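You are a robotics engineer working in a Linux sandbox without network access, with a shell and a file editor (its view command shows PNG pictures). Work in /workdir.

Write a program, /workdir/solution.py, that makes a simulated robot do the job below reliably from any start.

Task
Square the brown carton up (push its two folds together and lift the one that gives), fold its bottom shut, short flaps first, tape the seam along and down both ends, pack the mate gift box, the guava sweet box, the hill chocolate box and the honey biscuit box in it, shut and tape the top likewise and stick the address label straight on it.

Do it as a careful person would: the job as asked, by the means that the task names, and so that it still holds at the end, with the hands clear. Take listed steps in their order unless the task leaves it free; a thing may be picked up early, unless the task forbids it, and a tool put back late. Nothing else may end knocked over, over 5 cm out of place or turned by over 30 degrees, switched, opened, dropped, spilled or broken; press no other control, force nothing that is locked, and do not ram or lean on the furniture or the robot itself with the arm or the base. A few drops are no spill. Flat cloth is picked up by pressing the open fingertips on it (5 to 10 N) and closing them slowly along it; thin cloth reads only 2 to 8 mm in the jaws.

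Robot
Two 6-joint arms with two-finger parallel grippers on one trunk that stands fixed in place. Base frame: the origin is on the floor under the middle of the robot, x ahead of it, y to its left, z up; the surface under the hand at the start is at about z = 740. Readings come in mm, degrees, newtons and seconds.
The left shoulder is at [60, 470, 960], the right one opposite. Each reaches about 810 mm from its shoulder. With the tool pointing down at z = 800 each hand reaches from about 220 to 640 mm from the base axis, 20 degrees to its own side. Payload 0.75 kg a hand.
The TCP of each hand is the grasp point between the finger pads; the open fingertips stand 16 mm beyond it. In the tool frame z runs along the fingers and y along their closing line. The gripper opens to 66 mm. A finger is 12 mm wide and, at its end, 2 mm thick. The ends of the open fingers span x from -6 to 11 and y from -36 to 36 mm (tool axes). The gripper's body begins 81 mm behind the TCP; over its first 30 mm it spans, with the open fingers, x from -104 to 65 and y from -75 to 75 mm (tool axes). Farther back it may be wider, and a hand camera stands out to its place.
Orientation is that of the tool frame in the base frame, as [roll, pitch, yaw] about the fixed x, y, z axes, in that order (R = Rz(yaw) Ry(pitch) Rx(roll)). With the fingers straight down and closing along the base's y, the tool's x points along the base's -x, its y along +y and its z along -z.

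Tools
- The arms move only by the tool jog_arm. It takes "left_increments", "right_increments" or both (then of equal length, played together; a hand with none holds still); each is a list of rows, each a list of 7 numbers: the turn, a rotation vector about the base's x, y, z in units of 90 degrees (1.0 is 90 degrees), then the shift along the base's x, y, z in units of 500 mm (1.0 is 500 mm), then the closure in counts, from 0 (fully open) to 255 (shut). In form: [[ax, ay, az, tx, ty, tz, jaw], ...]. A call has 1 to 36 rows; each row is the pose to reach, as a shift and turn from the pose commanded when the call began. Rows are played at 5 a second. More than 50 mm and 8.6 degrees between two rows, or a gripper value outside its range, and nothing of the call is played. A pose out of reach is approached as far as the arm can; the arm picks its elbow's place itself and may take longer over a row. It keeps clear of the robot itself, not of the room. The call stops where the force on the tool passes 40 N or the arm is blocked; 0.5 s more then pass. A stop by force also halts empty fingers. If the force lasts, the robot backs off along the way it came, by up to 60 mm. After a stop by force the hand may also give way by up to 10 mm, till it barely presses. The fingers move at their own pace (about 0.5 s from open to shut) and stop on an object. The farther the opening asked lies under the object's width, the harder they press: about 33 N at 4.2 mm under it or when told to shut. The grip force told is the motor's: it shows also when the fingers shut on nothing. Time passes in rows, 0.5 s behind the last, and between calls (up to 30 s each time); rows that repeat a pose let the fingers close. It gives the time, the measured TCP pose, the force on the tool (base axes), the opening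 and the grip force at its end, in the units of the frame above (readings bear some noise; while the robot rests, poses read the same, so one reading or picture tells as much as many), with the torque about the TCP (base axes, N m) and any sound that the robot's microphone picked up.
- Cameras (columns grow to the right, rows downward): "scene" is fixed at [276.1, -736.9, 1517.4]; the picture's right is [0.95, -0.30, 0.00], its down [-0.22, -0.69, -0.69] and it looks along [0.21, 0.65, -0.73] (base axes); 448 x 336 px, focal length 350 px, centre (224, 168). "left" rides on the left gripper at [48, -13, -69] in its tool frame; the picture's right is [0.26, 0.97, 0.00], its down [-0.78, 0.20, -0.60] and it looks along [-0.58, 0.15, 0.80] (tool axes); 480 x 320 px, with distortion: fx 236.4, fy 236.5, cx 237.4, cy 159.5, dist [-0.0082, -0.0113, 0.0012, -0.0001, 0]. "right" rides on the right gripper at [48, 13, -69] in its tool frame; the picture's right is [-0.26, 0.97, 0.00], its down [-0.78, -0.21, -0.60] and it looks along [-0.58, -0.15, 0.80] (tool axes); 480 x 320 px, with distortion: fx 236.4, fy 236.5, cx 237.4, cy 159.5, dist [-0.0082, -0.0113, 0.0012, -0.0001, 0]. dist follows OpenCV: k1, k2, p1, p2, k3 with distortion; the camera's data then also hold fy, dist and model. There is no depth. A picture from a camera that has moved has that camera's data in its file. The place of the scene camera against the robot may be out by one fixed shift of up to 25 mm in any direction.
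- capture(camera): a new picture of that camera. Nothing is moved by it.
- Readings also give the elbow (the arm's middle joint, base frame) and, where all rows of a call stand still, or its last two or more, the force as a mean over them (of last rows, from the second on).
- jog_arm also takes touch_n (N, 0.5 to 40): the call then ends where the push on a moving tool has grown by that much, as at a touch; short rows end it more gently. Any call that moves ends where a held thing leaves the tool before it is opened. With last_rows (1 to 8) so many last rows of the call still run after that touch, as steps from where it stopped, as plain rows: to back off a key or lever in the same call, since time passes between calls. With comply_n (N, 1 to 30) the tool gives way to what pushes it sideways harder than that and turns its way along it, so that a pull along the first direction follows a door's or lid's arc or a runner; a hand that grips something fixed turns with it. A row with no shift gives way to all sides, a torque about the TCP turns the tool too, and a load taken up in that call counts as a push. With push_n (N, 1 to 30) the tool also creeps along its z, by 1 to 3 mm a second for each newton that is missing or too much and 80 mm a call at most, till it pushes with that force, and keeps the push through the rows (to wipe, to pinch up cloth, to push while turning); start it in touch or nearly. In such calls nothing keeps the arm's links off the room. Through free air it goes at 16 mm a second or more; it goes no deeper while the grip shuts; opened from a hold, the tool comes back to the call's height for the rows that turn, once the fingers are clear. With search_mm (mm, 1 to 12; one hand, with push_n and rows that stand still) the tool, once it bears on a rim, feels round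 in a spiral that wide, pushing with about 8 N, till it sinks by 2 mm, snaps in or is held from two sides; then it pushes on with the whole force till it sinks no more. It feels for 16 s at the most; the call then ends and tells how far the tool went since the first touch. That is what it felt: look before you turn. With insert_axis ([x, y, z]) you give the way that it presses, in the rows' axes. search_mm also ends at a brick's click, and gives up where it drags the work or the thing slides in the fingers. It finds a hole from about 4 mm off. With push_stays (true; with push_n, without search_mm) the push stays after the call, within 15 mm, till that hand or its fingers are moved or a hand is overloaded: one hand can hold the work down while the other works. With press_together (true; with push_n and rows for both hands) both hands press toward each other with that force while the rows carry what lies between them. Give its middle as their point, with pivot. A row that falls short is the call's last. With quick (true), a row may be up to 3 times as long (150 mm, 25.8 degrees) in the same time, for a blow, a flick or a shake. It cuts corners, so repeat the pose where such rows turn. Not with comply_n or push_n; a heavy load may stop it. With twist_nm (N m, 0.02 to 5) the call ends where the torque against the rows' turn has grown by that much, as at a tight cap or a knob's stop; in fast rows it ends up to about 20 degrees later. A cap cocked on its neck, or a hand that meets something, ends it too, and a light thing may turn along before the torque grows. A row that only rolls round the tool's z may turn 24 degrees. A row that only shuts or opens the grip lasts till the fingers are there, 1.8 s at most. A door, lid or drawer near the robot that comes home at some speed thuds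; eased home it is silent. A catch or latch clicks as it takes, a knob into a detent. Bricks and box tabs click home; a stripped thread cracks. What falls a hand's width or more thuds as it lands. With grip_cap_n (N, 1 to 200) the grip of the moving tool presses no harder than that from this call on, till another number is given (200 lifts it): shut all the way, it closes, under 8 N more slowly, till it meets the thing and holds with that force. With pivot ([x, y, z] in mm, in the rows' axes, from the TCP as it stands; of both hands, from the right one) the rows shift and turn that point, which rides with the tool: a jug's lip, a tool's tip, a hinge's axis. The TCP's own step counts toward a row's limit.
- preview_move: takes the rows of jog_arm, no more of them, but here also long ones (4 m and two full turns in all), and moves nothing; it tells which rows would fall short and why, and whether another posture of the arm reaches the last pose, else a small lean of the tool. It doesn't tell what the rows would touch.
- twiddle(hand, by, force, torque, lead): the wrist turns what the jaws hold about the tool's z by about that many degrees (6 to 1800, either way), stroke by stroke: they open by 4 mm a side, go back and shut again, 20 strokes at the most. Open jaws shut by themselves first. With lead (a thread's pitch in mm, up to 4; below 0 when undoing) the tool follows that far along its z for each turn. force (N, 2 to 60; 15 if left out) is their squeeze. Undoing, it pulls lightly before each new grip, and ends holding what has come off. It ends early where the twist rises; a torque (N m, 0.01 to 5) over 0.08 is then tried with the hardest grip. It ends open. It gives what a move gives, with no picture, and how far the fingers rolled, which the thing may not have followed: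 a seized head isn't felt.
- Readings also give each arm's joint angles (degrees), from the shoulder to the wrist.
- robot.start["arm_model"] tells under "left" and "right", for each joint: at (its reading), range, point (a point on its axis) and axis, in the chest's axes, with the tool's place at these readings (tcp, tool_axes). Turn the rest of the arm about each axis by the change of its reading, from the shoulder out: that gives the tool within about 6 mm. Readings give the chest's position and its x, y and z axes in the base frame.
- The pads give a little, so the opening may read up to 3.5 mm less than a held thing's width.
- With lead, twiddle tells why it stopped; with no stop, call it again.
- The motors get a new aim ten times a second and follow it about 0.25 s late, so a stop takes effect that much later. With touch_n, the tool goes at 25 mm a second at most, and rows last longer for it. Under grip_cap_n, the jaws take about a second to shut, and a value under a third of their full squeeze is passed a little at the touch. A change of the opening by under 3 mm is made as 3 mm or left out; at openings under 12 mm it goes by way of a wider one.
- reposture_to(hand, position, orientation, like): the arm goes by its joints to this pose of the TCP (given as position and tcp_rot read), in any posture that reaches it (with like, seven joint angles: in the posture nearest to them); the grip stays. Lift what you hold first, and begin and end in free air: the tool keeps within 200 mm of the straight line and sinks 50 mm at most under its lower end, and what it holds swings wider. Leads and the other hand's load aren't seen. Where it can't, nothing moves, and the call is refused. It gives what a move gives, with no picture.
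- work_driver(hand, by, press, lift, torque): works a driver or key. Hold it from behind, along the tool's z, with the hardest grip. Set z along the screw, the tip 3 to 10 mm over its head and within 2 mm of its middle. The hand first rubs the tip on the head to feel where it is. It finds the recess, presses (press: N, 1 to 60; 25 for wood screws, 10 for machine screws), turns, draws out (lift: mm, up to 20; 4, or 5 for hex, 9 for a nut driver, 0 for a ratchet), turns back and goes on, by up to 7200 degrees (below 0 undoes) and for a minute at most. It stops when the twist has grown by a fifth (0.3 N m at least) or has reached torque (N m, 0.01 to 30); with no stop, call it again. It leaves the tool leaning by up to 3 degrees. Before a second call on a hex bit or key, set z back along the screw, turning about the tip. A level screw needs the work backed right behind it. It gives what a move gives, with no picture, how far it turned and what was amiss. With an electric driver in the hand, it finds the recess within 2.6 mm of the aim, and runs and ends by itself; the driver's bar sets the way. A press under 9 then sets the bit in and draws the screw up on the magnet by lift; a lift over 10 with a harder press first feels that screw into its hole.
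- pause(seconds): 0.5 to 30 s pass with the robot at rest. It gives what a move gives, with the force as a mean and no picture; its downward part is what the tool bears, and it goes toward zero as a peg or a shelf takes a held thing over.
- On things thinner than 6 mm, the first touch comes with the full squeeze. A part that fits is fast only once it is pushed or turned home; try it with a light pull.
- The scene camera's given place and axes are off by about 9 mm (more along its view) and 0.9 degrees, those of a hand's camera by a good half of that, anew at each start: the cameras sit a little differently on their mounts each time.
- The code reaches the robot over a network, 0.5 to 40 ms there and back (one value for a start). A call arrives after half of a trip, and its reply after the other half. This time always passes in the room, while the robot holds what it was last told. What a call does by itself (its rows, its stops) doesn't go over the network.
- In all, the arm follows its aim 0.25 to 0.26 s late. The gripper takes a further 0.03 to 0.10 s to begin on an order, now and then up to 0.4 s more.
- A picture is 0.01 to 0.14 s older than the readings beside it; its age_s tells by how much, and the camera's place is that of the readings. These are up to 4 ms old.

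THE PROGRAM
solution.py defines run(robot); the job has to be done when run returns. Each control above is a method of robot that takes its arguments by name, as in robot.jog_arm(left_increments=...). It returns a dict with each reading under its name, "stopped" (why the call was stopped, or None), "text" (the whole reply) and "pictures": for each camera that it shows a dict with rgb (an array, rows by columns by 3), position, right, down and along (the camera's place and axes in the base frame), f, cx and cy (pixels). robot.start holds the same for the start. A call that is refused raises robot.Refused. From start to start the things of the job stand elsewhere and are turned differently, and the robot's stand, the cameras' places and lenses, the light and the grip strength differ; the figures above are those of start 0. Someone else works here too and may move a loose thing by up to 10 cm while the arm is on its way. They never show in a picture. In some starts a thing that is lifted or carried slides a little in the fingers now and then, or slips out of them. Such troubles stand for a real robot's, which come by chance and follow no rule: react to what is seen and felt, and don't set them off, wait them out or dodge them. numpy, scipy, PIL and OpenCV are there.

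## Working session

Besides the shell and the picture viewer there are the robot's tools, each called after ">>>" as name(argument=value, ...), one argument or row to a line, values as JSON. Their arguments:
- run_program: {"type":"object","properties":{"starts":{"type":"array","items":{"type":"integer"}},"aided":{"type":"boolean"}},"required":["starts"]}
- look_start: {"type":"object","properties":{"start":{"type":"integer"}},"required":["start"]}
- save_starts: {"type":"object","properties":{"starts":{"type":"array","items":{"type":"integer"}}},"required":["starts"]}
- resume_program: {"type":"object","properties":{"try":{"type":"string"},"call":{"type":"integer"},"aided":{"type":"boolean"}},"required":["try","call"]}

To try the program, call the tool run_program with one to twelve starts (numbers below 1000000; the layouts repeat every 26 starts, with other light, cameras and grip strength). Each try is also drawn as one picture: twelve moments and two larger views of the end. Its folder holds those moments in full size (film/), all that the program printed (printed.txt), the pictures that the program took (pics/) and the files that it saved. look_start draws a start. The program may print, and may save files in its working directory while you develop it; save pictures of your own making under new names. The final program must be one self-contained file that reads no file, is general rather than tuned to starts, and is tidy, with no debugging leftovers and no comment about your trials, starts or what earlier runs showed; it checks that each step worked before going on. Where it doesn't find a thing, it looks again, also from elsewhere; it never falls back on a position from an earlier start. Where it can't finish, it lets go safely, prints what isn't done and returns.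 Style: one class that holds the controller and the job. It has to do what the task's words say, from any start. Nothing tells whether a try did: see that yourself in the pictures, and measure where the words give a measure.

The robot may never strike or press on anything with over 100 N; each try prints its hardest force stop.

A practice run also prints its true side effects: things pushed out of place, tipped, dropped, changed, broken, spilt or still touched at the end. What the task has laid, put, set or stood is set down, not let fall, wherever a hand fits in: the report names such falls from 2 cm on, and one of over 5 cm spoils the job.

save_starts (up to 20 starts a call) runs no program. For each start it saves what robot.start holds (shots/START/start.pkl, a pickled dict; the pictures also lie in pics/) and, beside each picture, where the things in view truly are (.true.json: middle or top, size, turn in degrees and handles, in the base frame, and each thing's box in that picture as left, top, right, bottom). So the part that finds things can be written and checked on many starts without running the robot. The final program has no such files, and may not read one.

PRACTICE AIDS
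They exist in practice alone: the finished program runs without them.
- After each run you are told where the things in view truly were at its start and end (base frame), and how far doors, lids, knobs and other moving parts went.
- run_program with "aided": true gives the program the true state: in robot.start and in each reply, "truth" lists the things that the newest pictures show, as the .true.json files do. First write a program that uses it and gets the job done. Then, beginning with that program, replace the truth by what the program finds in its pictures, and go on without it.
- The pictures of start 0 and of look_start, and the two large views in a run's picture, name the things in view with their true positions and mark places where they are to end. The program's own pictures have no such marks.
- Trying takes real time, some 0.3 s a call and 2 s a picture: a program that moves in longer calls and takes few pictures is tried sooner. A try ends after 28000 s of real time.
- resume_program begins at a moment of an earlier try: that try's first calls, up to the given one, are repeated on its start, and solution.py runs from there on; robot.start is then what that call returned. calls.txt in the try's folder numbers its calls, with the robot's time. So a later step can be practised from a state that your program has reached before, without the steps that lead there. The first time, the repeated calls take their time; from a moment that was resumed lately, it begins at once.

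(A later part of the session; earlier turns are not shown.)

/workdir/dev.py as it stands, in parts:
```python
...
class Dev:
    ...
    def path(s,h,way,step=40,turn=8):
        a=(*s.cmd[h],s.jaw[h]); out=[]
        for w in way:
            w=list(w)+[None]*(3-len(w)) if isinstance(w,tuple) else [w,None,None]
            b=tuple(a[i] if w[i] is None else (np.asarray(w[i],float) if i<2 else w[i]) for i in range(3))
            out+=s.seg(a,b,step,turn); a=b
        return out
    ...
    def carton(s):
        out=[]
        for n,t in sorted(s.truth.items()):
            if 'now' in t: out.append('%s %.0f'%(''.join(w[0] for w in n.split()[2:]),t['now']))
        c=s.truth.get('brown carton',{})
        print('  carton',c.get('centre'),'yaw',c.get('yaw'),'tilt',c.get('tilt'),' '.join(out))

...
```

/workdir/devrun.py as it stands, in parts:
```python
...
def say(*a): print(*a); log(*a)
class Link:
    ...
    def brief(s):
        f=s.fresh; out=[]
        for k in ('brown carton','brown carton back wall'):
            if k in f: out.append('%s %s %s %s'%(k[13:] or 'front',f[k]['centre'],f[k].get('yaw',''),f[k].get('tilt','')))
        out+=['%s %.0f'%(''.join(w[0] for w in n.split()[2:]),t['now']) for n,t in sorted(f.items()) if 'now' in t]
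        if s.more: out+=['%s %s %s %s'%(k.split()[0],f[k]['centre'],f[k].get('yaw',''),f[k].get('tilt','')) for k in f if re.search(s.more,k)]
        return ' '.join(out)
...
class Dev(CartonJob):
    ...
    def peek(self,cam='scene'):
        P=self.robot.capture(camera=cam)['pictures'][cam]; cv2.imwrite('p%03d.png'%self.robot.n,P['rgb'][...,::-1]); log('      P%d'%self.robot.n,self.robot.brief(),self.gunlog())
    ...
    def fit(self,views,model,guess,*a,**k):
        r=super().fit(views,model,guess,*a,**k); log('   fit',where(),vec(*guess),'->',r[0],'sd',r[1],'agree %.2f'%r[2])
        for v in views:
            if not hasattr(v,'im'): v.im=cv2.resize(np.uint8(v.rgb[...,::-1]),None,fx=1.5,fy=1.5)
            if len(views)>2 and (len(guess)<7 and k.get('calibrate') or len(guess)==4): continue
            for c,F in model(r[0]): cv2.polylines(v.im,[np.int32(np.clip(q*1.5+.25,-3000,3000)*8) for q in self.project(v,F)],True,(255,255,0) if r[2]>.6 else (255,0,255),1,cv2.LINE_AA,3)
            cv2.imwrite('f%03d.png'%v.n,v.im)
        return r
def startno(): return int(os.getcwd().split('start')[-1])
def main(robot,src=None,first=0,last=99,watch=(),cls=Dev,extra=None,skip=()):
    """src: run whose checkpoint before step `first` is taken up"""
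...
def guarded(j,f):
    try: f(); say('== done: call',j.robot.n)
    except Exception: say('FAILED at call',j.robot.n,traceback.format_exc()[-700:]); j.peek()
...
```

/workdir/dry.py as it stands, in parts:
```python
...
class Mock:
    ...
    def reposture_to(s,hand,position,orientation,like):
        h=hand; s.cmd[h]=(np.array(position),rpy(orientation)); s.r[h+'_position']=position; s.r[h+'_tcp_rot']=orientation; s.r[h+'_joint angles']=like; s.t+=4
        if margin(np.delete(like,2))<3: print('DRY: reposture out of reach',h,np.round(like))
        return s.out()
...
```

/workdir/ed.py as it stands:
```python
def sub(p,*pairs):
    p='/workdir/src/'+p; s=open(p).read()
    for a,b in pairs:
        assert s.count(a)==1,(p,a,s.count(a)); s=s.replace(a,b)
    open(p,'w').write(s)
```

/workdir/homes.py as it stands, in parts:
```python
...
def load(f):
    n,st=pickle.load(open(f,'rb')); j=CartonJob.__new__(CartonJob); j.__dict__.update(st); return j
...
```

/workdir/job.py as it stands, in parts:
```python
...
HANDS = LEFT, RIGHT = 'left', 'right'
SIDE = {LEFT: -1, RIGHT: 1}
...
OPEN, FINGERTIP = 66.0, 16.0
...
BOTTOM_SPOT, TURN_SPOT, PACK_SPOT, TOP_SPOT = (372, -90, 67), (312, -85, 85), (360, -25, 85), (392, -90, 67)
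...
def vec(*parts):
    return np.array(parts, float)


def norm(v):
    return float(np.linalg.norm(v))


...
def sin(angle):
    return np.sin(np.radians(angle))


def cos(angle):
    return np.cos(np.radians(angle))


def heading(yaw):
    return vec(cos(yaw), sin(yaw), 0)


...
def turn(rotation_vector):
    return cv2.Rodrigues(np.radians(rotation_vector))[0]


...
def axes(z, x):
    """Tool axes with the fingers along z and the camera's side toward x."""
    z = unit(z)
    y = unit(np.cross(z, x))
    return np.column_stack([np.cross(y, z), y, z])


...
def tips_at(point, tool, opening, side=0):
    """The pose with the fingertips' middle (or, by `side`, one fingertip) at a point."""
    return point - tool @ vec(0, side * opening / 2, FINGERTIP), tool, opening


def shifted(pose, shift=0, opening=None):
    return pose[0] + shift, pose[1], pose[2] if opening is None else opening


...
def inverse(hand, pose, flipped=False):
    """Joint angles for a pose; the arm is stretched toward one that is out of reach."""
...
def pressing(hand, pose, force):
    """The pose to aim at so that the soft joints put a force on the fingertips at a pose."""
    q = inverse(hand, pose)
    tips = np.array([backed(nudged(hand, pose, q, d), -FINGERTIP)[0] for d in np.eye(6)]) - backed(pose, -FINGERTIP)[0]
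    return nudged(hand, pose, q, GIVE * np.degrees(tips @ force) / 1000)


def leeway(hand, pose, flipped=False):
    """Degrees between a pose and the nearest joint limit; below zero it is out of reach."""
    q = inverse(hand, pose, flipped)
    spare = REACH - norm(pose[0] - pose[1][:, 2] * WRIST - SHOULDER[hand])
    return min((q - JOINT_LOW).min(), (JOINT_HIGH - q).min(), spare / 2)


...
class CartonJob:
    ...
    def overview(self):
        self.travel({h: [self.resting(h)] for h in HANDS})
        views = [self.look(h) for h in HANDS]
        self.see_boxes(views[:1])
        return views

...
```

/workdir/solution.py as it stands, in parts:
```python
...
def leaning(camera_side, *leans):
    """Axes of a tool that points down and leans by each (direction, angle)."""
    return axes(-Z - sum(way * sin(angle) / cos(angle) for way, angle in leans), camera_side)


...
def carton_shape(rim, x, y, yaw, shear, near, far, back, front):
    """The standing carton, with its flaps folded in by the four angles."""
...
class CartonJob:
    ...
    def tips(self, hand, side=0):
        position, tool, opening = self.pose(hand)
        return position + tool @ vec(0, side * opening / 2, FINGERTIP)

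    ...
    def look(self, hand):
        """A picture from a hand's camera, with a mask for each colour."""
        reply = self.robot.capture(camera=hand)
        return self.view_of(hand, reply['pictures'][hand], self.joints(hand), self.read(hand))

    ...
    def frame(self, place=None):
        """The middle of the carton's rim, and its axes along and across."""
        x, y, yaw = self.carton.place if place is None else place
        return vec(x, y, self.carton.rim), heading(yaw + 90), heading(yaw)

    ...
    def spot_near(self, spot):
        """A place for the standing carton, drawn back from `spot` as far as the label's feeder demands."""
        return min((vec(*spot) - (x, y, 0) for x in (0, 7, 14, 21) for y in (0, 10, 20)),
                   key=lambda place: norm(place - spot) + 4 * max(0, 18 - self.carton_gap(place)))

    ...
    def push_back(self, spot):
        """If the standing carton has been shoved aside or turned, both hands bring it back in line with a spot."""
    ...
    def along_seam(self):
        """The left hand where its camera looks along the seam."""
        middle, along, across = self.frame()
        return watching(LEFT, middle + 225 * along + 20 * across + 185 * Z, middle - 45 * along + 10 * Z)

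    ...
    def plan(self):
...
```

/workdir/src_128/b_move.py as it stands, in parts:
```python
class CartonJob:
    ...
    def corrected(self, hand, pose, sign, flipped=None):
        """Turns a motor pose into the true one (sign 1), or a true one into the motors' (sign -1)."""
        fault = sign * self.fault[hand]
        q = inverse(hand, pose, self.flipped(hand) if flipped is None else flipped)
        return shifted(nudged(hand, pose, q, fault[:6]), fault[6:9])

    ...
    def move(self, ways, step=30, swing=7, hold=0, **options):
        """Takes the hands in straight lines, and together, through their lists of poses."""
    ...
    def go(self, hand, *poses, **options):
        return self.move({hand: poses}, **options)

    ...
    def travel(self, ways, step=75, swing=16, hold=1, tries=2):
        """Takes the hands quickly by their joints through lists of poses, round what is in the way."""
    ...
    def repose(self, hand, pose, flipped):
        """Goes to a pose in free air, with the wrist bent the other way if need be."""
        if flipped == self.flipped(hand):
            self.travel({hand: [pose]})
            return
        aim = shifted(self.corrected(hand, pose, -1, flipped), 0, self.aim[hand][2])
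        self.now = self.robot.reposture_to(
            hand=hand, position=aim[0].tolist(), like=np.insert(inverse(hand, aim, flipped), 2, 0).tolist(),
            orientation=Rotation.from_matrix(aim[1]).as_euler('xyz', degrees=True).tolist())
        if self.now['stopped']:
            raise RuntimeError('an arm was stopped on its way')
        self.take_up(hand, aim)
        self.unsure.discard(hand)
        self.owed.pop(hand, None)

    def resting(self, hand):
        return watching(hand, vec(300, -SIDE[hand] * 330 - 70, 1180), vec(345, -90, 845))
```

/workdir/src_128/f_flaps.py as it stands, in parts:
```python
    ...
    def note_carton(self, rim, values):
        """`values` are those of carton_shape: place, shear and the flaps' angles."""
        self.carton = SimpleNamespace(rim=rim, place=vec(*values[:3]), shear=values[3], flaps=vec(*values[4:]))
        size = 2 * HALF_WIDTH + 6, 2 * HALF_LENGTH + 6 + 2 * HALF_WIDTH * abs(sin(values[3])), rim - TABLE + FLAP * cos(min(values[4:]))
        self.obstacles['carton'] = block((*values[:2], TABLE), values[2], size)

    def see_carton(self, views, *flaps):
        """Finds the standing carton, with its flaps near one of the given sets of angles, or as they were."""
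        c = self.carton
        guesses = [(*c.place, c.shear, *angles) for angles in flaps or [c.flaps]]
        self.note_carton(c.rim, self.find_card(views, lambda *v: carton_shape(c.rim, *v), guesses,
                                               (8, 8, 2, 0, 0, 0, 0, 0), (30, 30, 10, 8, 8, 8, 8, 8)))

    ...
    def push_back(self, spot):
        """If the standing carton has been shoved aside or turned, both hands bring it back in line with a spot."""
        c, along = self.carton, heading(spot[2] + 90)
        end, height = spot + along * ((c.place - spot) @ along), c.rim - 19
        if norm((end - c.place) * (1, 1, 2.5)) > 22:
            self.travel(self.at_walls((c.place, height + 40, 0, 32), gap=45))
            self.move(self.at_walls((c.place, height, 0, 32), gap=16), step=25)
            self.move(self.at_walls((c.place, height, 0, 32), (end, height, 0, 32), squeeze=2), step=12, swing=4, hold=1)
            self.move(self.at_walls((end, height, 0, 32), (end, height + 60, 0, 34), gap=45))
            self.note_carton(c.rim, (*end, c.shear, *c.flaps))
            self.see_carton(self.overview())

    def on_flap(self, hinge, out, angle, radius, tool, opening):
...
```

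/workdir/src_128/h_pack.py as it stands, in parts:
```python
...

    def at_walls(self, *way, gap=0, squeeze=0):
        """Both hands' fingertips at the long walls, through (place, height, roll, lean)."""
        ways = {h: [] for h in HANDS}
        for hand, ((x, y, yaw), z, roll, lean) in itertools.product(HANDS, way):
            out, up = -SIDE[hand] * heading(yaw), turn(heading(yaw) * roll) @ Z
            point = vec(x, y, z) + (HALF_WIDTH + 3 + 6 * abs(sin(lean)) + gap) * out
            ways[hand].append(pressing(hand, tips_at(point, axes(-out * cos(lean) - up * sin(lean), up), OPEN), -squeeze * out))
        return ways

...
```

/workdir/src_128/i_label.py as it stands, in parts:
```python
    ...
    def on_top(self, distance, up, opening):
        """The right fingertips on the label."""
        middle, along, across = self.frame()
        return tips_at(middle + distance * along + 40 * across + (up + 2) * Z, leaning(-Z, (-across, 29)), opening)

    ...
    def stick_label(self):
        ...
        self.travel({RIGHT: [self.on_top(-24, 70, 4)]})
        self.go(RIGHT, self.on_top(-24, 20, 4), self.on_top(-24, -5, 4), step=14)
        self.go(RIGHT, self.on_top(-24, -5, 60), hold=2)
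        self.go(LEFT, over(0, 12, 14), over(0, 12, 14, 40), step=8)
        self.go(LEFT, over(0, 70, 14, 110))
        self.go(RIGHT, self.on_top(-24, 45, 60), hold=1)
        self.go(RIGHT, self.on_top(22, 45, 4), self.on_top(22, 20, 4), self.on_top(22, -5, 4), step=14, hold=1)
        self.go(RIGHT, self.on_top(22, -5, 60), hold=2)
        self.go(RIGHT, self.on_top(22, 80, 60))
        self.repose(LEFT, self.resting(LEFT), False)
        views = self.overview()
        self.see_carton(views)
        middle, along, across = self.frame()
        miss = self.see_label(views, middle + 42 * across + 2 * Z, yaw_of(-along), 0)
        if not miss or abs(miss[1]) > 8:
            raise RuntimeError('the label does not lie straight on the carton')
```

```bash
cd /workdir; cat > e1.py <<'E'
from ed import sub
sub('h_pack.py',
('''    def at_walls(self, *way, gap=0, squeeze=0):
        """Both hands' fingertips at the long walls, through (place, height, roll, lean)."""
''','''    def at_walls(self, *way, gap=0, squeeze=0, slant=0):
        """Both hands' fingertips at the long walls, through (place, height, roll, lean).

        With `slant` the left ones are shut and come from the near end, so that they reach farther."""
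'''),
('''            ways[hand].append(pressing(hand, tips_at(point, axes(-out * cos(lean) - up * sin(lean), up), OPEN), -squeeze * out))
''','''            tool, opening = axes(-out * cos(lean) - up * sin(lean), up), OPEN
            if slant and hand == LEFT:
                tool, opening = turn(Z * slant) @ tool, 0
            ways[hand].append(pressing(hand, tips_at(point, tool, opening), -squeeze * out))
'''))
sub('f_flaps.py',
('''        """If the standing carton has been shoved aside or turned, both hands bring it back in line with a spot."""
        c, along = self.carton, heading(spot[2] + 90)
        end, height = spot + along * ((c.place - spot) @ along), c.rim - 19
        if norm((end - c.place) * (1, 1, 2.5)) > 22:
            self.travel(self.at_walls((c.place, height + 40, 0, 32), gap=45))
            self.move(self.at_walls((c.place, height, 0, 32), gap=16), step=25)
            self.move(self.at_walls((c.place, height, 0, 32), (end, height, 0, 32), squeeze=2), step=12, swing=4, hold=1)
            self.move(self.at_walls((end, height, 0, 32), (end, height + 60, 0, 34), gap=45))
            self.note_carton(c.rim, (*end, c.shear, *c.flaps))
            self.see_carton(self.overview())
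''','''        """If the standing carton has been shoved or turned, both hands bring it back to a spot."""
        def poses(hold, *way, **how):
            stages = ((place + hold[0] * heading(place[2] + 90), c.rim - 19 + up, 0, 32) for place, up in way)
            return self.at_walls(*stages, slant=hold[1], **how)

        def reach(hold):
            return min(4, *(leeway(hand, pose) for hand, (pose,) in poses(hold, (c.place, 40), gap=40).items()))

        c, along = self.carton, heading(spot[2] + 90)
        end = spot + along * np.clip((c.place - spot) @ along, -8, 25)
        if norm((end - c.place) * (1, 1, 2.5)) > 22:
            hold = max(((0, 0), (40, 0), (40, 35), (75, 40)), key=reach)
            self.travel(poses(hold, (c.place, 40), gap=40))
            self.move(poses(hold, (c.place, 0), gap=16), step=25)
            self.move(poses(hold, (c.place, 0), (end, 0), squeeze=6), step=12, swing=4, hold=1)
            self.move(poses(hold, (end, 0), (end, 60), gap=45))
            self.note_carton(c.rim, (*end, c.shear, *c.flaps))
            self.see_carton(self.overview())
'''))
sub('b_move.py',
('''        aim = shifted(self.corrected(hand, pose, -1, flipped), 0, self.aim[hand][2])
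        self.now = self.robot.reposture_to(
            hand=hand, position=aim[0].tolist(), like=np.insert(inverse(hand, aim, flipped), 2, 0).tolist(),
            orientation=Rotation.from_matrix(aim[1]).as_euler('xyz', degrees=True).tolist())
        if self.now['stopped']:
''','''        away = vec(-15, -SIDE[hand] * 35, 45)
        for attempt in range(3):
            aim = shifted(self.corrected(hand, shifted(pose, away * attempt), -1, flipped), 0, self.aim[hand][2])
            try:
                self.now = self.robot.reposture_to(
                    hand=hand, position=aim[0].tolist(), like=np.insert(inverse(hand, aim, flipped), 2, 0).tolist(),
                    orientation=Rotation.from_matrix(aim[1]).as_euler('xyz', degrees=True).tolist())
                break
            except self.robot.Refused:
                self.go(hand, shifted(self.goal[hand], away))
        else:
            raise RuntimeError(f'the {hand} wrist finds no way to bend over')
        if self.now['stopped']:
'''))
sub('i_label.py',
('''        self.go(RIGHT, self.on_top(22, 80, 60))
''','''        self.go(RIGHT, self.on_top(22, 80, 60))
        self.travel({RIGHT: [self.resting(RIGHT)]})
'''))
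E
PYTHONPATH=. python e1.py && sh build.sh && cat > t132.py <<'E'
from unaid import *
j=load('runs/127_start30/ck06.pkl')
def lw(place,ahead,slant,rim):
    p=vec(*place)+heading(place[2]+90)*ahead
    w=j.at_walls((p,rim-19+40,0,32),gap=40,slant=slant); w2=j.at_walls((p,rim-19,0,32),gap=16,slant=slant)
    return min(leeway(h,x[h][0]) for h in HANDS for x in (w,w2))
for spot,rim in (BOTTOM_SPOT,927),(TOP_SPOT,844):
  for yaw in (-18,-30):
    print(spot,yaw)
    for al in (-80,-60,-40,-20,0,30):
        row=[]
        for ac in (-60,0,60):
            place=vec(*spot)+heading(spot[2]+90)*al+heading(spot[2])*ac+(0,0,yaw)
            row.append(''.join('%4.0f'%lw(place,*h,rim) for h in ((0, 0), (40, 0), (40, 35), (75, 40))))
        print('%4d'%al,' |'.join(row))
E
python t132.py
```

```text
(372, -90, 67) -18
 -80  -59 -39  14  -1 | -54 -34   8   3 | -51 -32  -3  12
 -60  -49 -30  12   5 | -44 -25  -3  14 | -41 -22   3  22
 -40  -40 -22  -3  19 | -34 -22   5  25 | -31 -22  14  31
 -20  -30 -22   9  19 | -24  -6  16  29 | -22  -2  23  39
   0  -22  -1  17  19 | -22   5  27  30 | -22   7  32  41
  30   -9  13  17  21 |  -0  19  28  31 |   3  22  39  42
(372, -90, 67) -30
 -80  -91 -72 -22   6 | -85 -67 -22  11 | -82 -64 -22  12
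 -60  -82 -63 -22  16 | -76 -57  -3  21 | -72 -54  -1  22
 -40  -72 -53   1  25 | -66 -47   7  30 | -62 -44   9  31
 -20  -62 -43  11  28 | -56 -37  17  33 | -52 -34  19  35
   0  -53 -34  20  29 | -46 -28  26  37 | -42 -24  29  38
  30  -38 -22  26  31 | -32 -22  34  41 | -28 -22  35  43
(392, -90, 67) -18
 -80  -64 -44   9   2 | -59 -39   7  -4 | -56 -37   1  -0
 -60  -54 -34   8  -4 | -49 -29   1   0 | -46 -27  -5   5
 -40  -44 -24   2   1 | -39 -22  -5   6 | -36 -22   1  11
 -20  -34 -22  -5   9 | -29 -22   1  12 | -26 -14   6  17
   0  -25  -5   3  14 | -22   1   8  19 | -22   3  12  22
  30  -22   9  12  15 |  -4  13  17  27 |  -1  14  21  31
(392, -90, 67) -30
 -80  -96 -77 -22   2 | -90 -72 -22   6 | -87 -69 -22   8
 -60  -86 -67 -22  12 | -81 -62 -14  14 | -77 -59  -7  15
 -40  -76 -57  -2  16 | -71 -52   3  18 | -67 -49   5  19
 -20  -67 -48   7  20 | -61 -42  12  22 | -57 -39  14  22
   0  -57 -38  14  23 | -51 -32  17  25 | -47 -29  18  26
  30  -43 -23  19  27 | -36 -22  22  29 | -32 -22  23  30
```

```bash
cd /workdir; cat > stage_ast.py <<'E'
import sys; sys.path.insert(0,"/workdir")
from devrun import *
class S(Dev):
    def astride(self,up,aside=0):
        self.last_aside=aside; return super().astride(up,aside)
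    def start_tape(self,low):
        v=self.look(LEFT); say('   astride picture',v.n,'aside %.1f'%self.last_aside,self.robot.brief()[-60:]); return super().start_tape(low)
def probe(j):
    c=j.carton; j.travel({LEFT:[j.along_seam()]}); view=j.look(LEFT)
    place,_,a=j.fit([view],lambda v:[('card',carton_shape(c.rim,*v,0,*c.flaps))],c.place,(12,12,4),(20,12,6,4))
    seen=(place-c.place)@j.frame()[2]; c.place[2]=(c.place[2]+place[2])/2; base=2+np.clip(seen/2,-4,4); out=[]; dead=set()
    j.travel({LEFT:[j.astride(75,base)]})
    for d in 0,5,-5,8,-8,11,-11,14,-14,17,-17:
        if np.sign(d) in dead: continue
        j.go(LEFT,j.astride(85,base+d),step=30); j.travel({LEFT:[j.astride(75,base+d)]})
        if d==0: j.look(LEFT)
        j.go(LEFT,j.astride(40,base+d),j.astride(-14,base+d),step=15)
        lag=j.lag(LEFT)@j.frame()[2]; up=j.tips(LEFT)[2]-c.rim; v=j.look(LEFT); T=j.robot.truth
        if 'brown carton back bottom flap' not in j.robot.fresh or 'brown carton front bottom flap' not in j.robot.fresh: j.peek()
        fl=[T['brown carton %s bottom flap'%k]['now'] for k in ('back','front')]
        out.append('%+d:v%d %.0f/%.0f lag%.0f up%.0f'%(d,v.n,*fl,lag,up))
        if min(fl)<75: dead.add(np.sign(d))
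        j.go(LEFT,j.astride(75,base+d),step=30)
    say('seen %.1f agree %.2f'%(seen,a),' | '.join(out))
    j.see_carton(j.overview()); say('after',j.carton.place,j.carton.flaps,j.robot.brief()[-70:])
def shove(j):
    middle,along,across=j.frame(); off=(35,0,-35)[startno()%3]
    def p(d,up): return tips_at(middle+d*along+off*across+up*Z,leaning(-along,(along,50)),0)
    j.travel({LEFT:[p(150,90)]}); j.go(LEFT,p(140,-60),p(122-(45,60,35)[startno()%3],-60),step=12); j.go(LEFT,p(150,-60),p(160,80))
    j.see_carton(j.overview(),(90,90,90,90),j.carton.flaps); say('shoved',j.carton.place,j.carton.shear,j.carton.flaps,j.robot.brief()[:70])
    j.push_back(j.spot_near(BOTTOM_SPOT)); say('back',j.carton.place,j.carton.shear,j.carton.flaps,j.robot.brief()[:70])
def run(robot):
    if startno()==102: return main(robot,last=6,cls=S)
    j=main(robot,last=5,cls=S)
    guarded(j,lambda:(probe(j),shove(j),j.plan()[6][1]()))
E
cp stage_ast.py solution.py
```

```text
(no output)
```

>>> run_program(
  starts=[99,100,101,102,103,104,105,106,107,108,109,110],
  aided=true,
)

```text
start 99: the program ran to its end; ended at 321 s after 212 calls; force stops 0; side effects: none; picture: runs/129_start99/film.png
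truly, at the start (base frame, mm): brown carton middle [349.0, -123.0, 742.0], turned -89.0 degrees; mate gift box middle [322.0, 70.0, 760.0], turned -12.0 degrees; brown carton inside top [304.0, -123.0, 828.0], turned -89.0 degrees; guava sweet box middle [327.0, 191.0, 757.0], turned 104.0 degrees; hill chocolate box middle [450.0, 109.0, 753.0], turned -105.0 degrees; honey biscuit box middle [475.0, 276.0, 760.0], turned -139.0 degrees; address label middle [623.0, 36.0, 815.0], turned -91.0 degrees; brown carton left wall middle [348.0, -88.0, 749.0], turned to 2.0 degrees (shut 90.0, open 0.0); brown carton left top flap middle [438.0, -86.0, 749.0], turned to 0.0 degrees (shut 90.0, open 0.0); brown carton front top flap middle [443.0, -121.0, 742.0], turned to 0.0 degrees (shut 90.0, open 0.0); brown carton back wall middle [351.0, -293.0, 752.0], turned to 178.0 degrees (shut 90.0, open 0.0); brown carton left bottom flap middle [258.0, -89.0, 749.0], turned to 0.0 degrees (shut 90.0, open 0.0); brown carton front bottom flap middle [255.0, -124.0, 742.0], turned to 0.0 degrees (shut 90.0, open 0.0); brown carton back top flap middle [445.0, -291.0, 752.0], turned to 0.0 degrees (shut 90.0, open 0.0); brown carton back bottom flap middle [258.0, -294.0, 752.0], turned to 0.0 degrees (shut 90.0, open 0.0); label feeder middle [649.0, 36.0, 777.0], turned -91.0 degrees
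truly, at the end (base frame, mm): brown carton middle [403.0, -18.0, 876.0], turned 157.0 degrees; mate gift box middle [345.0, 323.0, 760.0], turned -91.0 degrees; brown carton inside top [370.0, -98.0, 921.0], turned 157.0 degrees; guava sweet box middle [313.0, 173.0, 757.0], turned 89.0 degrees; hill chocolate box middle [477.0, 142.0, 753.0], turned -16.0 degrees; honey biscuit box middle [475.0, 276.0, 760.0], turned -139.0 degrees; address label middle [623.0, 36.0, 815.0], turned -91.0 degrees; brown carton back bottom flap middle [353.0, -139.0, 927.0], turned to 90.2 degrees (shut 90.0, open 0.0); brown carton back wall middle [336.0, -178.0, 876.0], turned to 90.1 degrees (shut 90.0, open 0.0); brown carton left bottom flap middle [442.0, -129.0, 923.0], turned to 90.0 degrees (shut 90.0, open 0.0); brown carton front bottom flap middle [387.0, -58.0, 927.0], turned to 90.3 degrees (shut 90.0, open 0.0); brown carton right bottom flap middle [297.0, -68.0, 923.0], turned to 90.0 degrees (shut 90.0, open 0.0); brown carton left wall middle [482.0, -146.0, 876.0], turned to 89.9 degrees (shut 90.0, open 0.0); brown carton right wall middle [257.0, -51.0, 876.0], turned to 89.9 degrees (shut 90.0, open 0.0); brown carton back top flap middle [336.0, -178.0, 783.0], turned to 1.0 degrees (shut 90.0, open 0.0); brown carton front top flap middle [403.0, -19.0, 783.0], turned to 0.7 degrees (shut 90.0, open 0.0)
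truly, parts that move: brown carton left wall turns from 90 (shut) to 0 (open) degrees: 2 at the start, 2 to 135 on the way, 89.9 at the end; brown carton left top flap turns from 90 (shut) to 0 (open) degrees: 0 at the start, 0 to 0 on the way, 0 at the end; brown carton front top flap turns from 90 (shut) to 0 (open) degrees: 0 at the start, -1.9 to 2.2 on the way, 0.7 at the end; brown carton back wall turns from 90 (shut) to 0 (open) degrees: 178 at the start, 45 to 178 on the way, 90.1 at the end; brown carton left bottom flap turns from 90 (shut) to 0 (open) degrees: 0 at the start, 0 to 105.1 on the way, 90 at the end; brown carton front bottom flap turns from 90 (shut) to 0 (open) degrees: 0 at the start, -3 to 90.3 on the way, 90.3 at the end; brown carton back top flap turns from 90 (shut) to 0 (open) degrees: 0 at the start, -1.5 to 8.2 on the way, 1 at the end; brown carton back bottom flap turns from 90 (shut) to 0 (open) degrees: 0 at the start, -3 to 90.3 on the way, 90.2 at the end
== step 0 find the things: call 0, sim 0, wall 0
== step 1 make room: call 15, sim 10, wall 39
== step 2 square the carton up: call 42, sim 47, wall 136
== step 3 stand it up: call 84, sim 103, wall 323
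== step 4 fold the short bottom flaps: call 95, sim 124, wall 386
== step 5 fold the long bottom flaps: call 108, sim 141, wall 445
== end: call 118, sim 166, wall 530 {'jog_arm': 483, 'capture': 31}
seen -0.3 agree 0.54 +0:v126 90/89 lag3 up8 | +5:v131 90/90 lag6 up8 | -5:v136 85/89 lag7 up10 | +8:v141 55/49 lag9 up11 | -8:v146 90/49 lag5 up6
after [391.  -42.1  57.9] [88.  88.  46.2 49.2] 0, 876.0]   bbf 50 bw 92 fbf 49 ftf 1 lbf 89 lw 88 rbf 89 rtf -0 rw 88
shoved [433.3 -67.1  52.4] -1.1418837762764626 [88.  88.  46.9 44.9] front [481.0, -9.0, 876.0] 142.0 90 back wall [370.0, -143.0, 876.0]  
back [378.9 -91.   67.7] -1.0793361401784791 [88.  88.  47.1 49.1] front [409.0, -20.0, 876.0] 157.0 90 back wall [336.0, -178.0, 876.0] 
   astride picture 177 aside 0.6   bbf 90 btf 2 bw 92 fbf 90 ftf -1 lbf 90 lw 88 rbf 90 rw 88
== done: call 212

start 100: the program ran to its end; ended at 345 s after 230 calls; force stops 0; side effects: none; picture: runs/129_start100/film.png
truly, at the start (base frame, mm): brown carton middle [324.0, -202.0, 742.0], turned -82.0 degrees; mate gift box middle [280.0, 26.0, 760.0], turned -13.0 degrees; brown carton inside top [280.0, -209.0, 828.0], turned -82.0 degrees; guava sweet box middle [253.0, 120.0, 757.0], turned -9.0 degrees; hill chocolate box middle [419.0, 56.0, 753.0], turned -17.0 degrees; honey biscuit box middle [412.0, 209.0, 760.0], turned -40.0 degrees; address label middle [551.0, 63.0, 815.0], turned -118.0 degrees; brown carton back wall middle [348.0, -371.0, 752.0], turned to 178.0 degrees (shut 90.0, open 0.0); brown carton left wall middle [319.0, -168.0, 749.0], turned to 2.0 degrees (shut 90.0, open 0.0); brown carton back top flap middle [441.0, -357.0, 752.0], turned to 0.0 degrees (shut 90.0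, open 0.0); brown carton front top flap middle [417.0, -189.0, 742.0], turned to 0.0 degrees (shut 90.0, open 0.0); brown carton left top flap middle [408.0, -155.0, 749.0], turned to 0.0 degrees (shut 90.0, open 0.0); brown carton right wall middle [353.0, -405.0, 745.0], turned to 2.0 degrees (shut 90.0, open 0.0); brown carton back bottom flap middle [255.0, -384.0, 752.0], turned to 0.0 degrees (shut 90.0, open 0.0); brown carton front bottom flap middle [231.0, -215.0, 742.0], turned to 0.0 degrees (shut 90.0, open 0.0); brown carton left bottom flap middle [230.0, -180.0, 749.0], turned to 0.0 degrees (shut 90.0, open 0.0)
truly, at the end (base frame, mm): brown carton middle [455.0, -34.0, 876.0], turned 158.0 degrees; mate gift box middle [539.0, 225.0, 760.0], turned -74.0 degrees; brown carton inside top [423.0, -114.0, 921.0], turned 158.0 degrees; guava sweet box middle [270.0, 165.0, 757.0], turned -89.0 degrees; hill chocolate box middle [332.0, 303.0, 753.0], turned -104.0 degrees; honey biscuit box middle [412.0, 209.0, 760.0], turned -40.0 degrees; address label middle [551.0, 63.0, 815.0], turned -118.0 degrees; brown carton back bottom flap middle [400.0, -152.0, 927.0], turned to 90.2 degrees (shut 90.0, open 0.0); brown carton back wall middle [384.0, -192.0, 876.0], turned to 92.2 degrees (shut 90.0, open 0.0); brown carton left bottom flap middle [493.0, -141.0, 923.0], turned to 90.0 degrees (shut 90.0, open 0.0); brown carton right bottom flap middle [346.0, -85.0, 923.0], turned to 90.0 degrees (shut 90.0, open 0.0); brown carton front bottom flap middle [439.0, -74.0, 927.0], turned to 90.2 degrees (shut 90.0, open 0.0); brown carton right wall middle [307.0, -67.0, 876.0], turned to 87.8 degrees (shut 90.0, open 0.0); brown carton left wall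 middle [532.0, -159.0, 876.0], turned to 87.8 degrees (shut 90.0, open 0.0); brown carton back top flap middle [384.0, -191.0, 783.0], turned to 1.3 degrees (shut 90.0, open 0.0); brown carton right top flap middle [307.0, -67.0, 787.0], turned to -0.0 degrees (shut 90.0, open 0.0)
truly, parts that move: brown carton back wall turns from 90 (shut) to 0 (open) degrees: 178 at the start, 45 to 178 on the way, 92.2 at the end; brown carton left wall turns from 90 (shut) to 0 (open) degrees: 2 at the start, 2 to 135 on the way, 87.8 at the end; brown carton back top flap turns from 90 (shut) to 0 (open) degrees: 0 at the start, -9.6 to 8.9 on the way, 1.3 at the end; brown carton front top flap turns from 90 (shut) to 0 (open) degrees: 0 at the start, -0.9 to 1.8 on the way, -0.2 at the end; brown carton left top flap turns from 90 (shut) to 0 (open) degrees: 0 at the start, 0 to 1.3 on the way, 1.3 at the end; brown carton right wall turns from 90 (shut) to 0 (open) degrees: 2 at the start, 2 to 135 on the way, 87.8 at the end; brown carton back bottom flap turns from 90 (shut) to 0 (open) degrees: 0 at the start, -3.3 to 90.3 on the way, 90.2 at the end; brown carton front bottom flap turns from 90 (shut) to 0 (open) degrees: 0 at the start, -3.7 to 90.3 on the way, 90.2 at the end
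== step 0 find the things: call 0, sim 0, wall 0
== step 1 make room: call 15, sim 10, wall 37
== step 2 square the carton up: call 52, sim 62, wall 171
== step 3 stand it up: call 96, sim 120, wall 365
== step 4 fold the short bottom flaps: call 107, sim 141, wall 424
== step 5 fold the long bottom flaps: call 120, sim 157, wall 483
== end: call 131, sim 183, wall 572 {'jog_arm': 525, 'capture': 32}
seen -0.2 agree 0.40 +0:v139 90/90 lag3 up7 | +5:v144 90/90 lag2 up7 | -5:v149 90/90 lag6 up8 | +8:v154 90/90 lag2 up7 | -8:v159 50/50 lag9 up5 | +11:v164 50/50 lag6 up5
after [393.9 -30.9  60.9] [88.  88.  48.2 48.1] 0]   bbf 48 btf -0 bw 92 fbf 50 ftf 1 lbf 89 lw 88 rbf 89 rtf -0 rw 88
shoved [449.1 -62.4  62. ] -2.340779499705589 [88.  88.  48.7 47.1] front [493.0, 10.0, 876.0] 151.0 90 back wall [404.0, -140.0, 876.0]  
back [ 419.1 -109.3   67.8] -1.3798324922878744 [88.  88.  49.5 47.3] front [455.0, -32.0, 876.0] 158.0 90 back wall [383.0, -190.0, 876.0] 
   astride picture 195 aside 1.4   bbf 90 btf 2 bw 92 fbf 90 ftf -0 lbf 90 lw 88 rbf 90 rw 88
== done: call 230

start 101: the program ran to its end; ended at 339 s after 217 calls; force stops 0; side effects: none; picture: runs/129_start101/film.png
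truly, at the start (base frame, mm): brown carton middle [286.0, -71.0, 742.0], turned -85.0 degrees; mate gift box middle [299.0, 113.0, 760.0], turned 177.0 degrees; brown carton inside top [242.0, -75.0, 828.0], turned -85.0 degrees; hill chocolate box middle [423.0, 95.0, 753.0], turned -1.0 degrees; honey biscuit box middle [454.0, 224.0, 760.0], turned -25.0 degrees; address label middle [614.0, 117.0, 815.0], turned -106.0 degrees; brown carton left top flap middle [373.0, -29.0, 749.0], turned to 0.0 degrees (shut 90.0, open 0.0); brown carton left wall middle [283.0, -36.0, 749.0], turned to 2.0 degrees (shut 90.0, open 0.0); brown carton front top flap middle [380.0, -63.0, 742.0], turned to 0.0 degrees (shut 90.0, open 0.0); brown carton left bottom flap middle [194.0, -44.0, 749.0], turned to 0.0 degrees (shut 90.0, open 0.0); brown carton front bottom flap middle [193.0, -79.0, 742.0], turned to 0.0 degrees (shut 90.0, open 0.0); brown carton back top flap middle [394.0, -232.0, 752.0], turned to 0.0 degrees (shut 90.0, open 0.0); brown carton back wall middle [300.0, -240.0, 752.0], turned to 178.0 degrees (shut 90.0, open 0.0); brown carton back bottom flap middle [207.0, -248.0, 752.0], turned to 0.0 degrees (shut 90.0, open 0.0); label feeder middle [639.0, 110.0, 777.0], turned -106.0 degrees
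truly, at the end (base frame, mm): brown carton middle [438.0, -35.0, 876.0], turned 157.0 degrees; mate gift box middle [344.0, 343.0, 760.0], turned -60.0 degrees; brown carton inside top [404.0, -115.0, 921.0], turned 157.0 degrees; guava sweet box middle [255.0, 266.0, 757.0], turned 22.0 degrees; hill chocolate box middle [571.0, 284.0, 753.0], turned 90.0 degrees; honey biscuit box middle [454.0, 224.0, 760.0], turned -25.0 degrees; address label middle [614.0, 117.0, 815.0], turned -106.0 degrees; brown carton back bottom flap middle [380.0, -153.0, 927.0], turned to 90.0 degrees (shut 90.0, open 0.0); brown carton back wall middle [364.0, -192.0, 876.0], turned to 92.3 degrees (shut 90.0, open 0.0); brown carton left bottom flap middle [474.0, -143.0, 923.0], turned to 89.8 degrees (shut 90.0, open 0.0); brown carton right bottom flap middle [328.0, -84.0, 923.0], turned to 89.8 degrees (shut 90.0, open 0.0); brown carton front bottom flap middle [421.0, -75.0, 927.0], turned to 90.1 degrees (shut 90.0, open 0.0); brown carton left wall middle [513.0, -162.0, 876.0], turned to 87.7 degrees (shut 90.0, open 0.0); brown carton right wall middle [289.0, -66.0, 876.0], turned to 87.7 degrees (shut 90.0, open 0.0); brown carton back top flap middle [364.0, -192.0, 783.0], turned to 1.2 degrees (shut 90.0, open 0.0); red tape gun middle [443.0, -520.0, 769.0], turned 5.0 degrees
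truly, parts that move: brown carton left top flap turns from 90 (shut) to 0 (open) degrees: 0 at the start, 0 to 0 on the way, -0 at the end; brown carton left wall turns from 90 (shut) to 0 (open) degrees: 2 at the start, 2 to 135 on the way, 87.7 at the end; brown carton front top flap turns from 90 (shut) to 0 (open) degrees: 0 at the start, -0.6 to 2 on the way, 0 at the end; brown carton left bottom flap turns from 90 (shut) to 0 (open) degrees: 0 at the start, -0.3 to 107.3 on the way, 89.8 at the end; brown carton front bottom flap turns from 90 (shut) to 0 (open) degrees: 0 at the start, -2.2 to 90.1 on the way, 90.1 at the end; brown carton back top flap turns from 90 (shut) to 0 (open) degrees: 0 at the start, -1.1 to 8.7 on the way, 1.2 at the end; brown carton back wall turns from 90 (shut) to 0 (open) degrees: 178 at the start, 45 to 178 on the way, 92.3 at the end; brown carton back bottom flap turns from 90 (shut) to 0 (open) degrees: 0 at the start, -3 to 90.1 on the way, 90 at the end
== step 0 find the things: call 0, sim 0, wall 0
== step 1 make room: call 15, sim 11, wall 36
== step 2 square the carton up: call 33, sim 40, wall 110
== step 3 stand it up: call 76, sim 102, wall 314
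== step 4 fold the short bottom flaps: call 88, sim 124, wall 383
== step 5 fold the long bottom flaps: call 101, sim 141, wall 442
== end: call 111, sim 167, wall 534 {'jog_arm': 488, 'capture': 31}
seen 1.4 agree 0.43 +0:v119 90/90 lag3 up6 | +5:v124 90/90 lag3 up6 | -5:v129 90/90 lag6 up6 | +8:v134 90/90 lag3 up6 | -8:v139 50/50 lag9 up4 | +11:v144 49/50 lag5 up4
after [393.7 -38.2  58.5] [88.  88.  47.7 47.8] 0, 876.0]   bbf 48 bw 92 fbf 50 ftf 1 lbf 89 lw 88 rbf 89 rtf -0 rw 88
shoved [427.2 -58.9  64.9] -1.7703210297420948 [88.  88.  48.8 47.2] front [462.0, 10.0, 876.0] 154.0 90 back wall [382.0, -144.0, 876.0]  
back [ 404.6 -103.3   66. ] -0.5080960463708583 [88.  88.  48.6 47.6] front [437.0, -33.0, 876.0] 157.0 90 back wall [363.0, -190.0, 876.0] 
   astride picture 184 aside 0.2    bbf 90 btf 1 bw 92 fbf 90 ftf 0 lbf 90 lw 88 rbf 90 rw 88
== done: call 217

start 102: the program ran to its end; ended at 263 s after 160 calls; force stops 0; side effects: none; picture: runs/129_start102/film.png
truly, at the start (base frame, mm): brown carton middle [335.0, -102.0, 742.0], turned -87.0 degrees; mate gift box middle [271.0, 113.0, 760.0], turned 0.0 degrees; brown carton inside top [290.0, -104.0, 828.0], turned -87.0 degrees; guava sweet box middle [335.0, 355.0, 757.0], turned -62.0 degrees; hill chocolate box middle [397.0, 147.0, 753.0], turned -112.0 degrees; honey biscuit box middle [459.0, 270.0, 760.0], turned 76.0 degrees; address label middle [607.0, 130.0, 815.0], turned -91.0 degrees; brown carton left bottom flap middle [243.0, -71.0, 749.0], turned to 0.0 degrees (shut 90.0, open 0.0); brown carton left wall middle [333.0, -67.0, 749.0], turned to 2.0 degrees (shut 90.0, open 0.0); brown carton front bottom flap middle [241.0, -106.0, 742.0],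 turned to 0.0 degrees (shut 90.0, open 0.0); brown carton left top flap middle [423.0, -62.0, 749.0], turned to 0.0 degrees (shut 90.0, open 0.0); brown carton front top flap middle [429.0, -97.0, 742.0], turned to 0.0 degrees (shut 90.0, open 0.0); brown carton back bottom flap middle [250.0, -276.0, 752.0], turned to 0.0 degrees (shut 90.0, open 0.0); brown carton back wall middle [343.0, -271.0, 752.0], turned to 178.0 degrees (shut 90.0, open 0.0); brown carton back top flap middle [437.0, -267.0, 752.0], turned to 0.0 degrees (shut 90.0, open 0.0); label feeder middle [633.0, 129.0, 777.0], turned -91.0 degrees
truly, at the end (base frame, mm): brown carton middle [413.0, -12.0, 876.0], turned 158.0 degrees; mate gift box middle [494.0, 154.0, 760.0], turned 0.0 degrees; brown carton inside top [381.0, -92.0, 921.0], turned 158.0 degrees; guava sweet box middle [335.0, 355.0, 757.0], turned -62.0 degrees; hill chocolate box middle [312.0, 214.0, 753.0], turned -15.0 degrees; honey biscuit box middle [459.0, 270.0, 760.0], turned 76.0 degrees; address label middle [607.0, 130.0, 815.0], turned -91.0 degrees; brown carton back bottom flap middle [358.0, -130.0, 927.0], turned to 90.2 degrees (shut 90.0, open 0.0); brown carton back wall middle [342.0, -170.0, 876.0], turned to 92.3 degrees (shut 90.0, open 0.0); brown carton left bottom flap middle [451.0, -119.0, 923.0], turned to 90.0 degrees (shut 90.0, open 0.0); brown carton front bottom flap middle [397.0, -52.0, 927.0], turned to 90.2 degrees (shut 90.0, open 0.0); brown carton right bottom flap middle [304.0, -62.0, 923.0], turned to 90.0 degrees (shut 90.0, open 0.0); brown carton right wall middle [265.0, -45.0, 876.0], turned to 87.7 degrees (shut 90.0, open 0.0); brown carton left wall middle [490.0, -137.0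, 876.0], turned to 87.7 degrees (shut 90.0, open 0.0); brown carton back top flap middle [342.0, -169.0, 783.0], turned to 1.2 degrees (shut 90.0, open 0.0); brown carton front top flap middle [413.0, -12.0, 783.0], turned to 0.1 degrees (shut 90.0, open 0.0)
truly, parts that move: brown carton left bottom flap turns from 90 (shut) to 0 (open) degrees: 0 at the start, -0.5 to 98.6 on the way, 90 at the end; brown carton left wall turns from 90 (shut) to 0 (open) degrees: 2 at the start, 2 to 135 on the way, 87.7 at the end; brown carton front bottom flap turns from 90 (shut) to 0 (open) degrees: 0 at the start, -2.5 to 90.3 on the way, 90.2 at the end; brown carton left top flap turns from 90 (shut) to 0 (open) degrees: 0 at the start, 0 to 0 on the way, -0 at the end; brown carton front top flap turns from 90 (shut) to 0 (open) degrees: 0 at the start, -0.2 to 1 on the way, 0.1 at the end; brown carton back bottom flap turns from 90 (shut) to 0 (open) degrees: 0 at the start, -3.1 to 90.3 on the way, 90.2 at the end; brown carton back wall turns from 90 (shut) to 0 (open) degrees: 178 at the start, 45 to 178 on the way, 92.3 at the end; brown carton back top flap turns from 90 (shut) to 0 (open) degrees: 0 at the start, -0.3 to 2.9 on the way, 1.2 at the end
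== step 0 find the things: call 0, sim 0, wall 0
== step 1 make room: call 15, sim 11, wall 38
== step 2 square the carton up: call 34, sim 41, wall 110
== step 3 stand it up: call 67, sim 88, wall 272
== step 4 fold the short bottom flaps: call 79, sim 110, wall 340
== step 5 fold the long bottom flaps: call 92, sim 126, wall 392
== step 6 tape the bottom: call 102, sim 152, wall 474
   astride picture 116 aside 5.5   bbf 90 btf 2 bw 92 fbf 90 lbf 90 ltf -0 lw 88 rbf 90 rw 88
== end: call 160, sim 263, wall 889 {'jog_arm': 833, 'capture': 39}

start 103: the program ran to its end; ended at 355 s after 230 calls; force stops 0; side effects: none; picture: runs/129_start103/film.png
truly, at the start (base frame, mm): brown carton middle [339.0, -183.0, 742.0], turned -90.0 degrees; mate gift box middle [279.0, 32.0, 760.0], turned -12.0 degrees; brown carton inside top [294.0, -183.0, 828.0], turned -90.0 degrees; guava sweet box middle [409.0, 66.0, 757.0], turned 112.0 degrees; hill chocolate box middle [534.0, -31.0, 753.0], turned 22.0 degrees; honey biscuit box middle [425.0, 213.0, 760.0], turned 172.0 degrees; address label middle [538.0, 149.0, 815.0], turned -76.0 degrees; brown carton left wall middle [339.0, -148.0, 749.0], turned to 2.0 degrees (shut 90.0, open 0.0); brown carton left top flap middle [429.0, -147.0, 749.0], turned to 0.0 degrees (shut 90.0, open 0.0); brown carton front top flap middle [433.0, -182.0, 742.0], turned to 0.0 degrees (shut 90.0, open 0.0); brown carton back wall middle [340.0, -353.0, 752.0], turned to 178.0 degrees (shut 90.0, open 0.0); brown carton left bottom flap middle [249.0, -149.0, 749.0], turned to 0.0 degrees (shut 90.0, open 0.0); brown carton front bottom flap middle [245.0, -184.0, 742.0], turned to 0.0 degrees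 (shut 90.0, open 0.0); label feeder middle [564.0, 155.0, 777.0], turned -76.0 degrees; brown carton back top flap middle [434.0, -352.0, 752.0], turned to 0.0 degrees (shut 90.0, open 0.0); brown carton back bottom flap middle [246.0, -354.0, 752.0], turned to 0.0 degrees (shut 90.0, open 0.0)
truly, at the end (base frame, mm): brown carton middle [457.0, -29.0, 876.0], turned 160.0 degrees; mate gift box middle [324.0, 305.0, 760.0], turned -90.0 degrees; brown carton inside top [428.0, -110.0, 921.0], turned 160.0 degrees; guava sweet box middle [294.0, 170.0, 757.0], turned 91.0 degrees; hill chocolate box middle [413.0, 335.0, 753.0], turned 90.0 degrees; honey biscuit box middle [425.0, 213.0, 760.0], turned 172.0 degrees; address label middle [538.0, 149.0, 815.0], turned -76.0 degrees; brown carton back bottom flap middle [408.0, -149.0, 927.0], turned to 90.2 degrees (shut 90.0, open 0.0); brown carton back wall middle [394.0, -190.0, 876.0], turned to 92.0 degrees (shut 90.0, open 0.0); brown carton right bottom flap middle [351.0, -84.0, 923.0], turned to 90.0 degrees (shut 90.0, open 0.0); brown carton left bottom flap middle [500.0, -134.0, 923.0], turned to 90.0 degrees (shut 90.0, open 0.0); brown carton front bottom flap middle [443.0, -69.0, 927.0], turned to 90.2 degrees (shut 90.0, open 0.0); brown carton right wall middle [310.0, -69.0, 876.0], turned to 88.0 degrees (shut 90.0, open 0.0); brown carton left wall middle [540.0, -150.0, 876.0], turned to 88.0 degrees (shut 90.0, open 0.0); brown carton back top flap middle [394.0, -190.0, 783.0], turned to 0.7 degrees (shut 90.0, open 0.0); label feeder middle [564.0, 155.0, 777.0], turned -76.0 degrees
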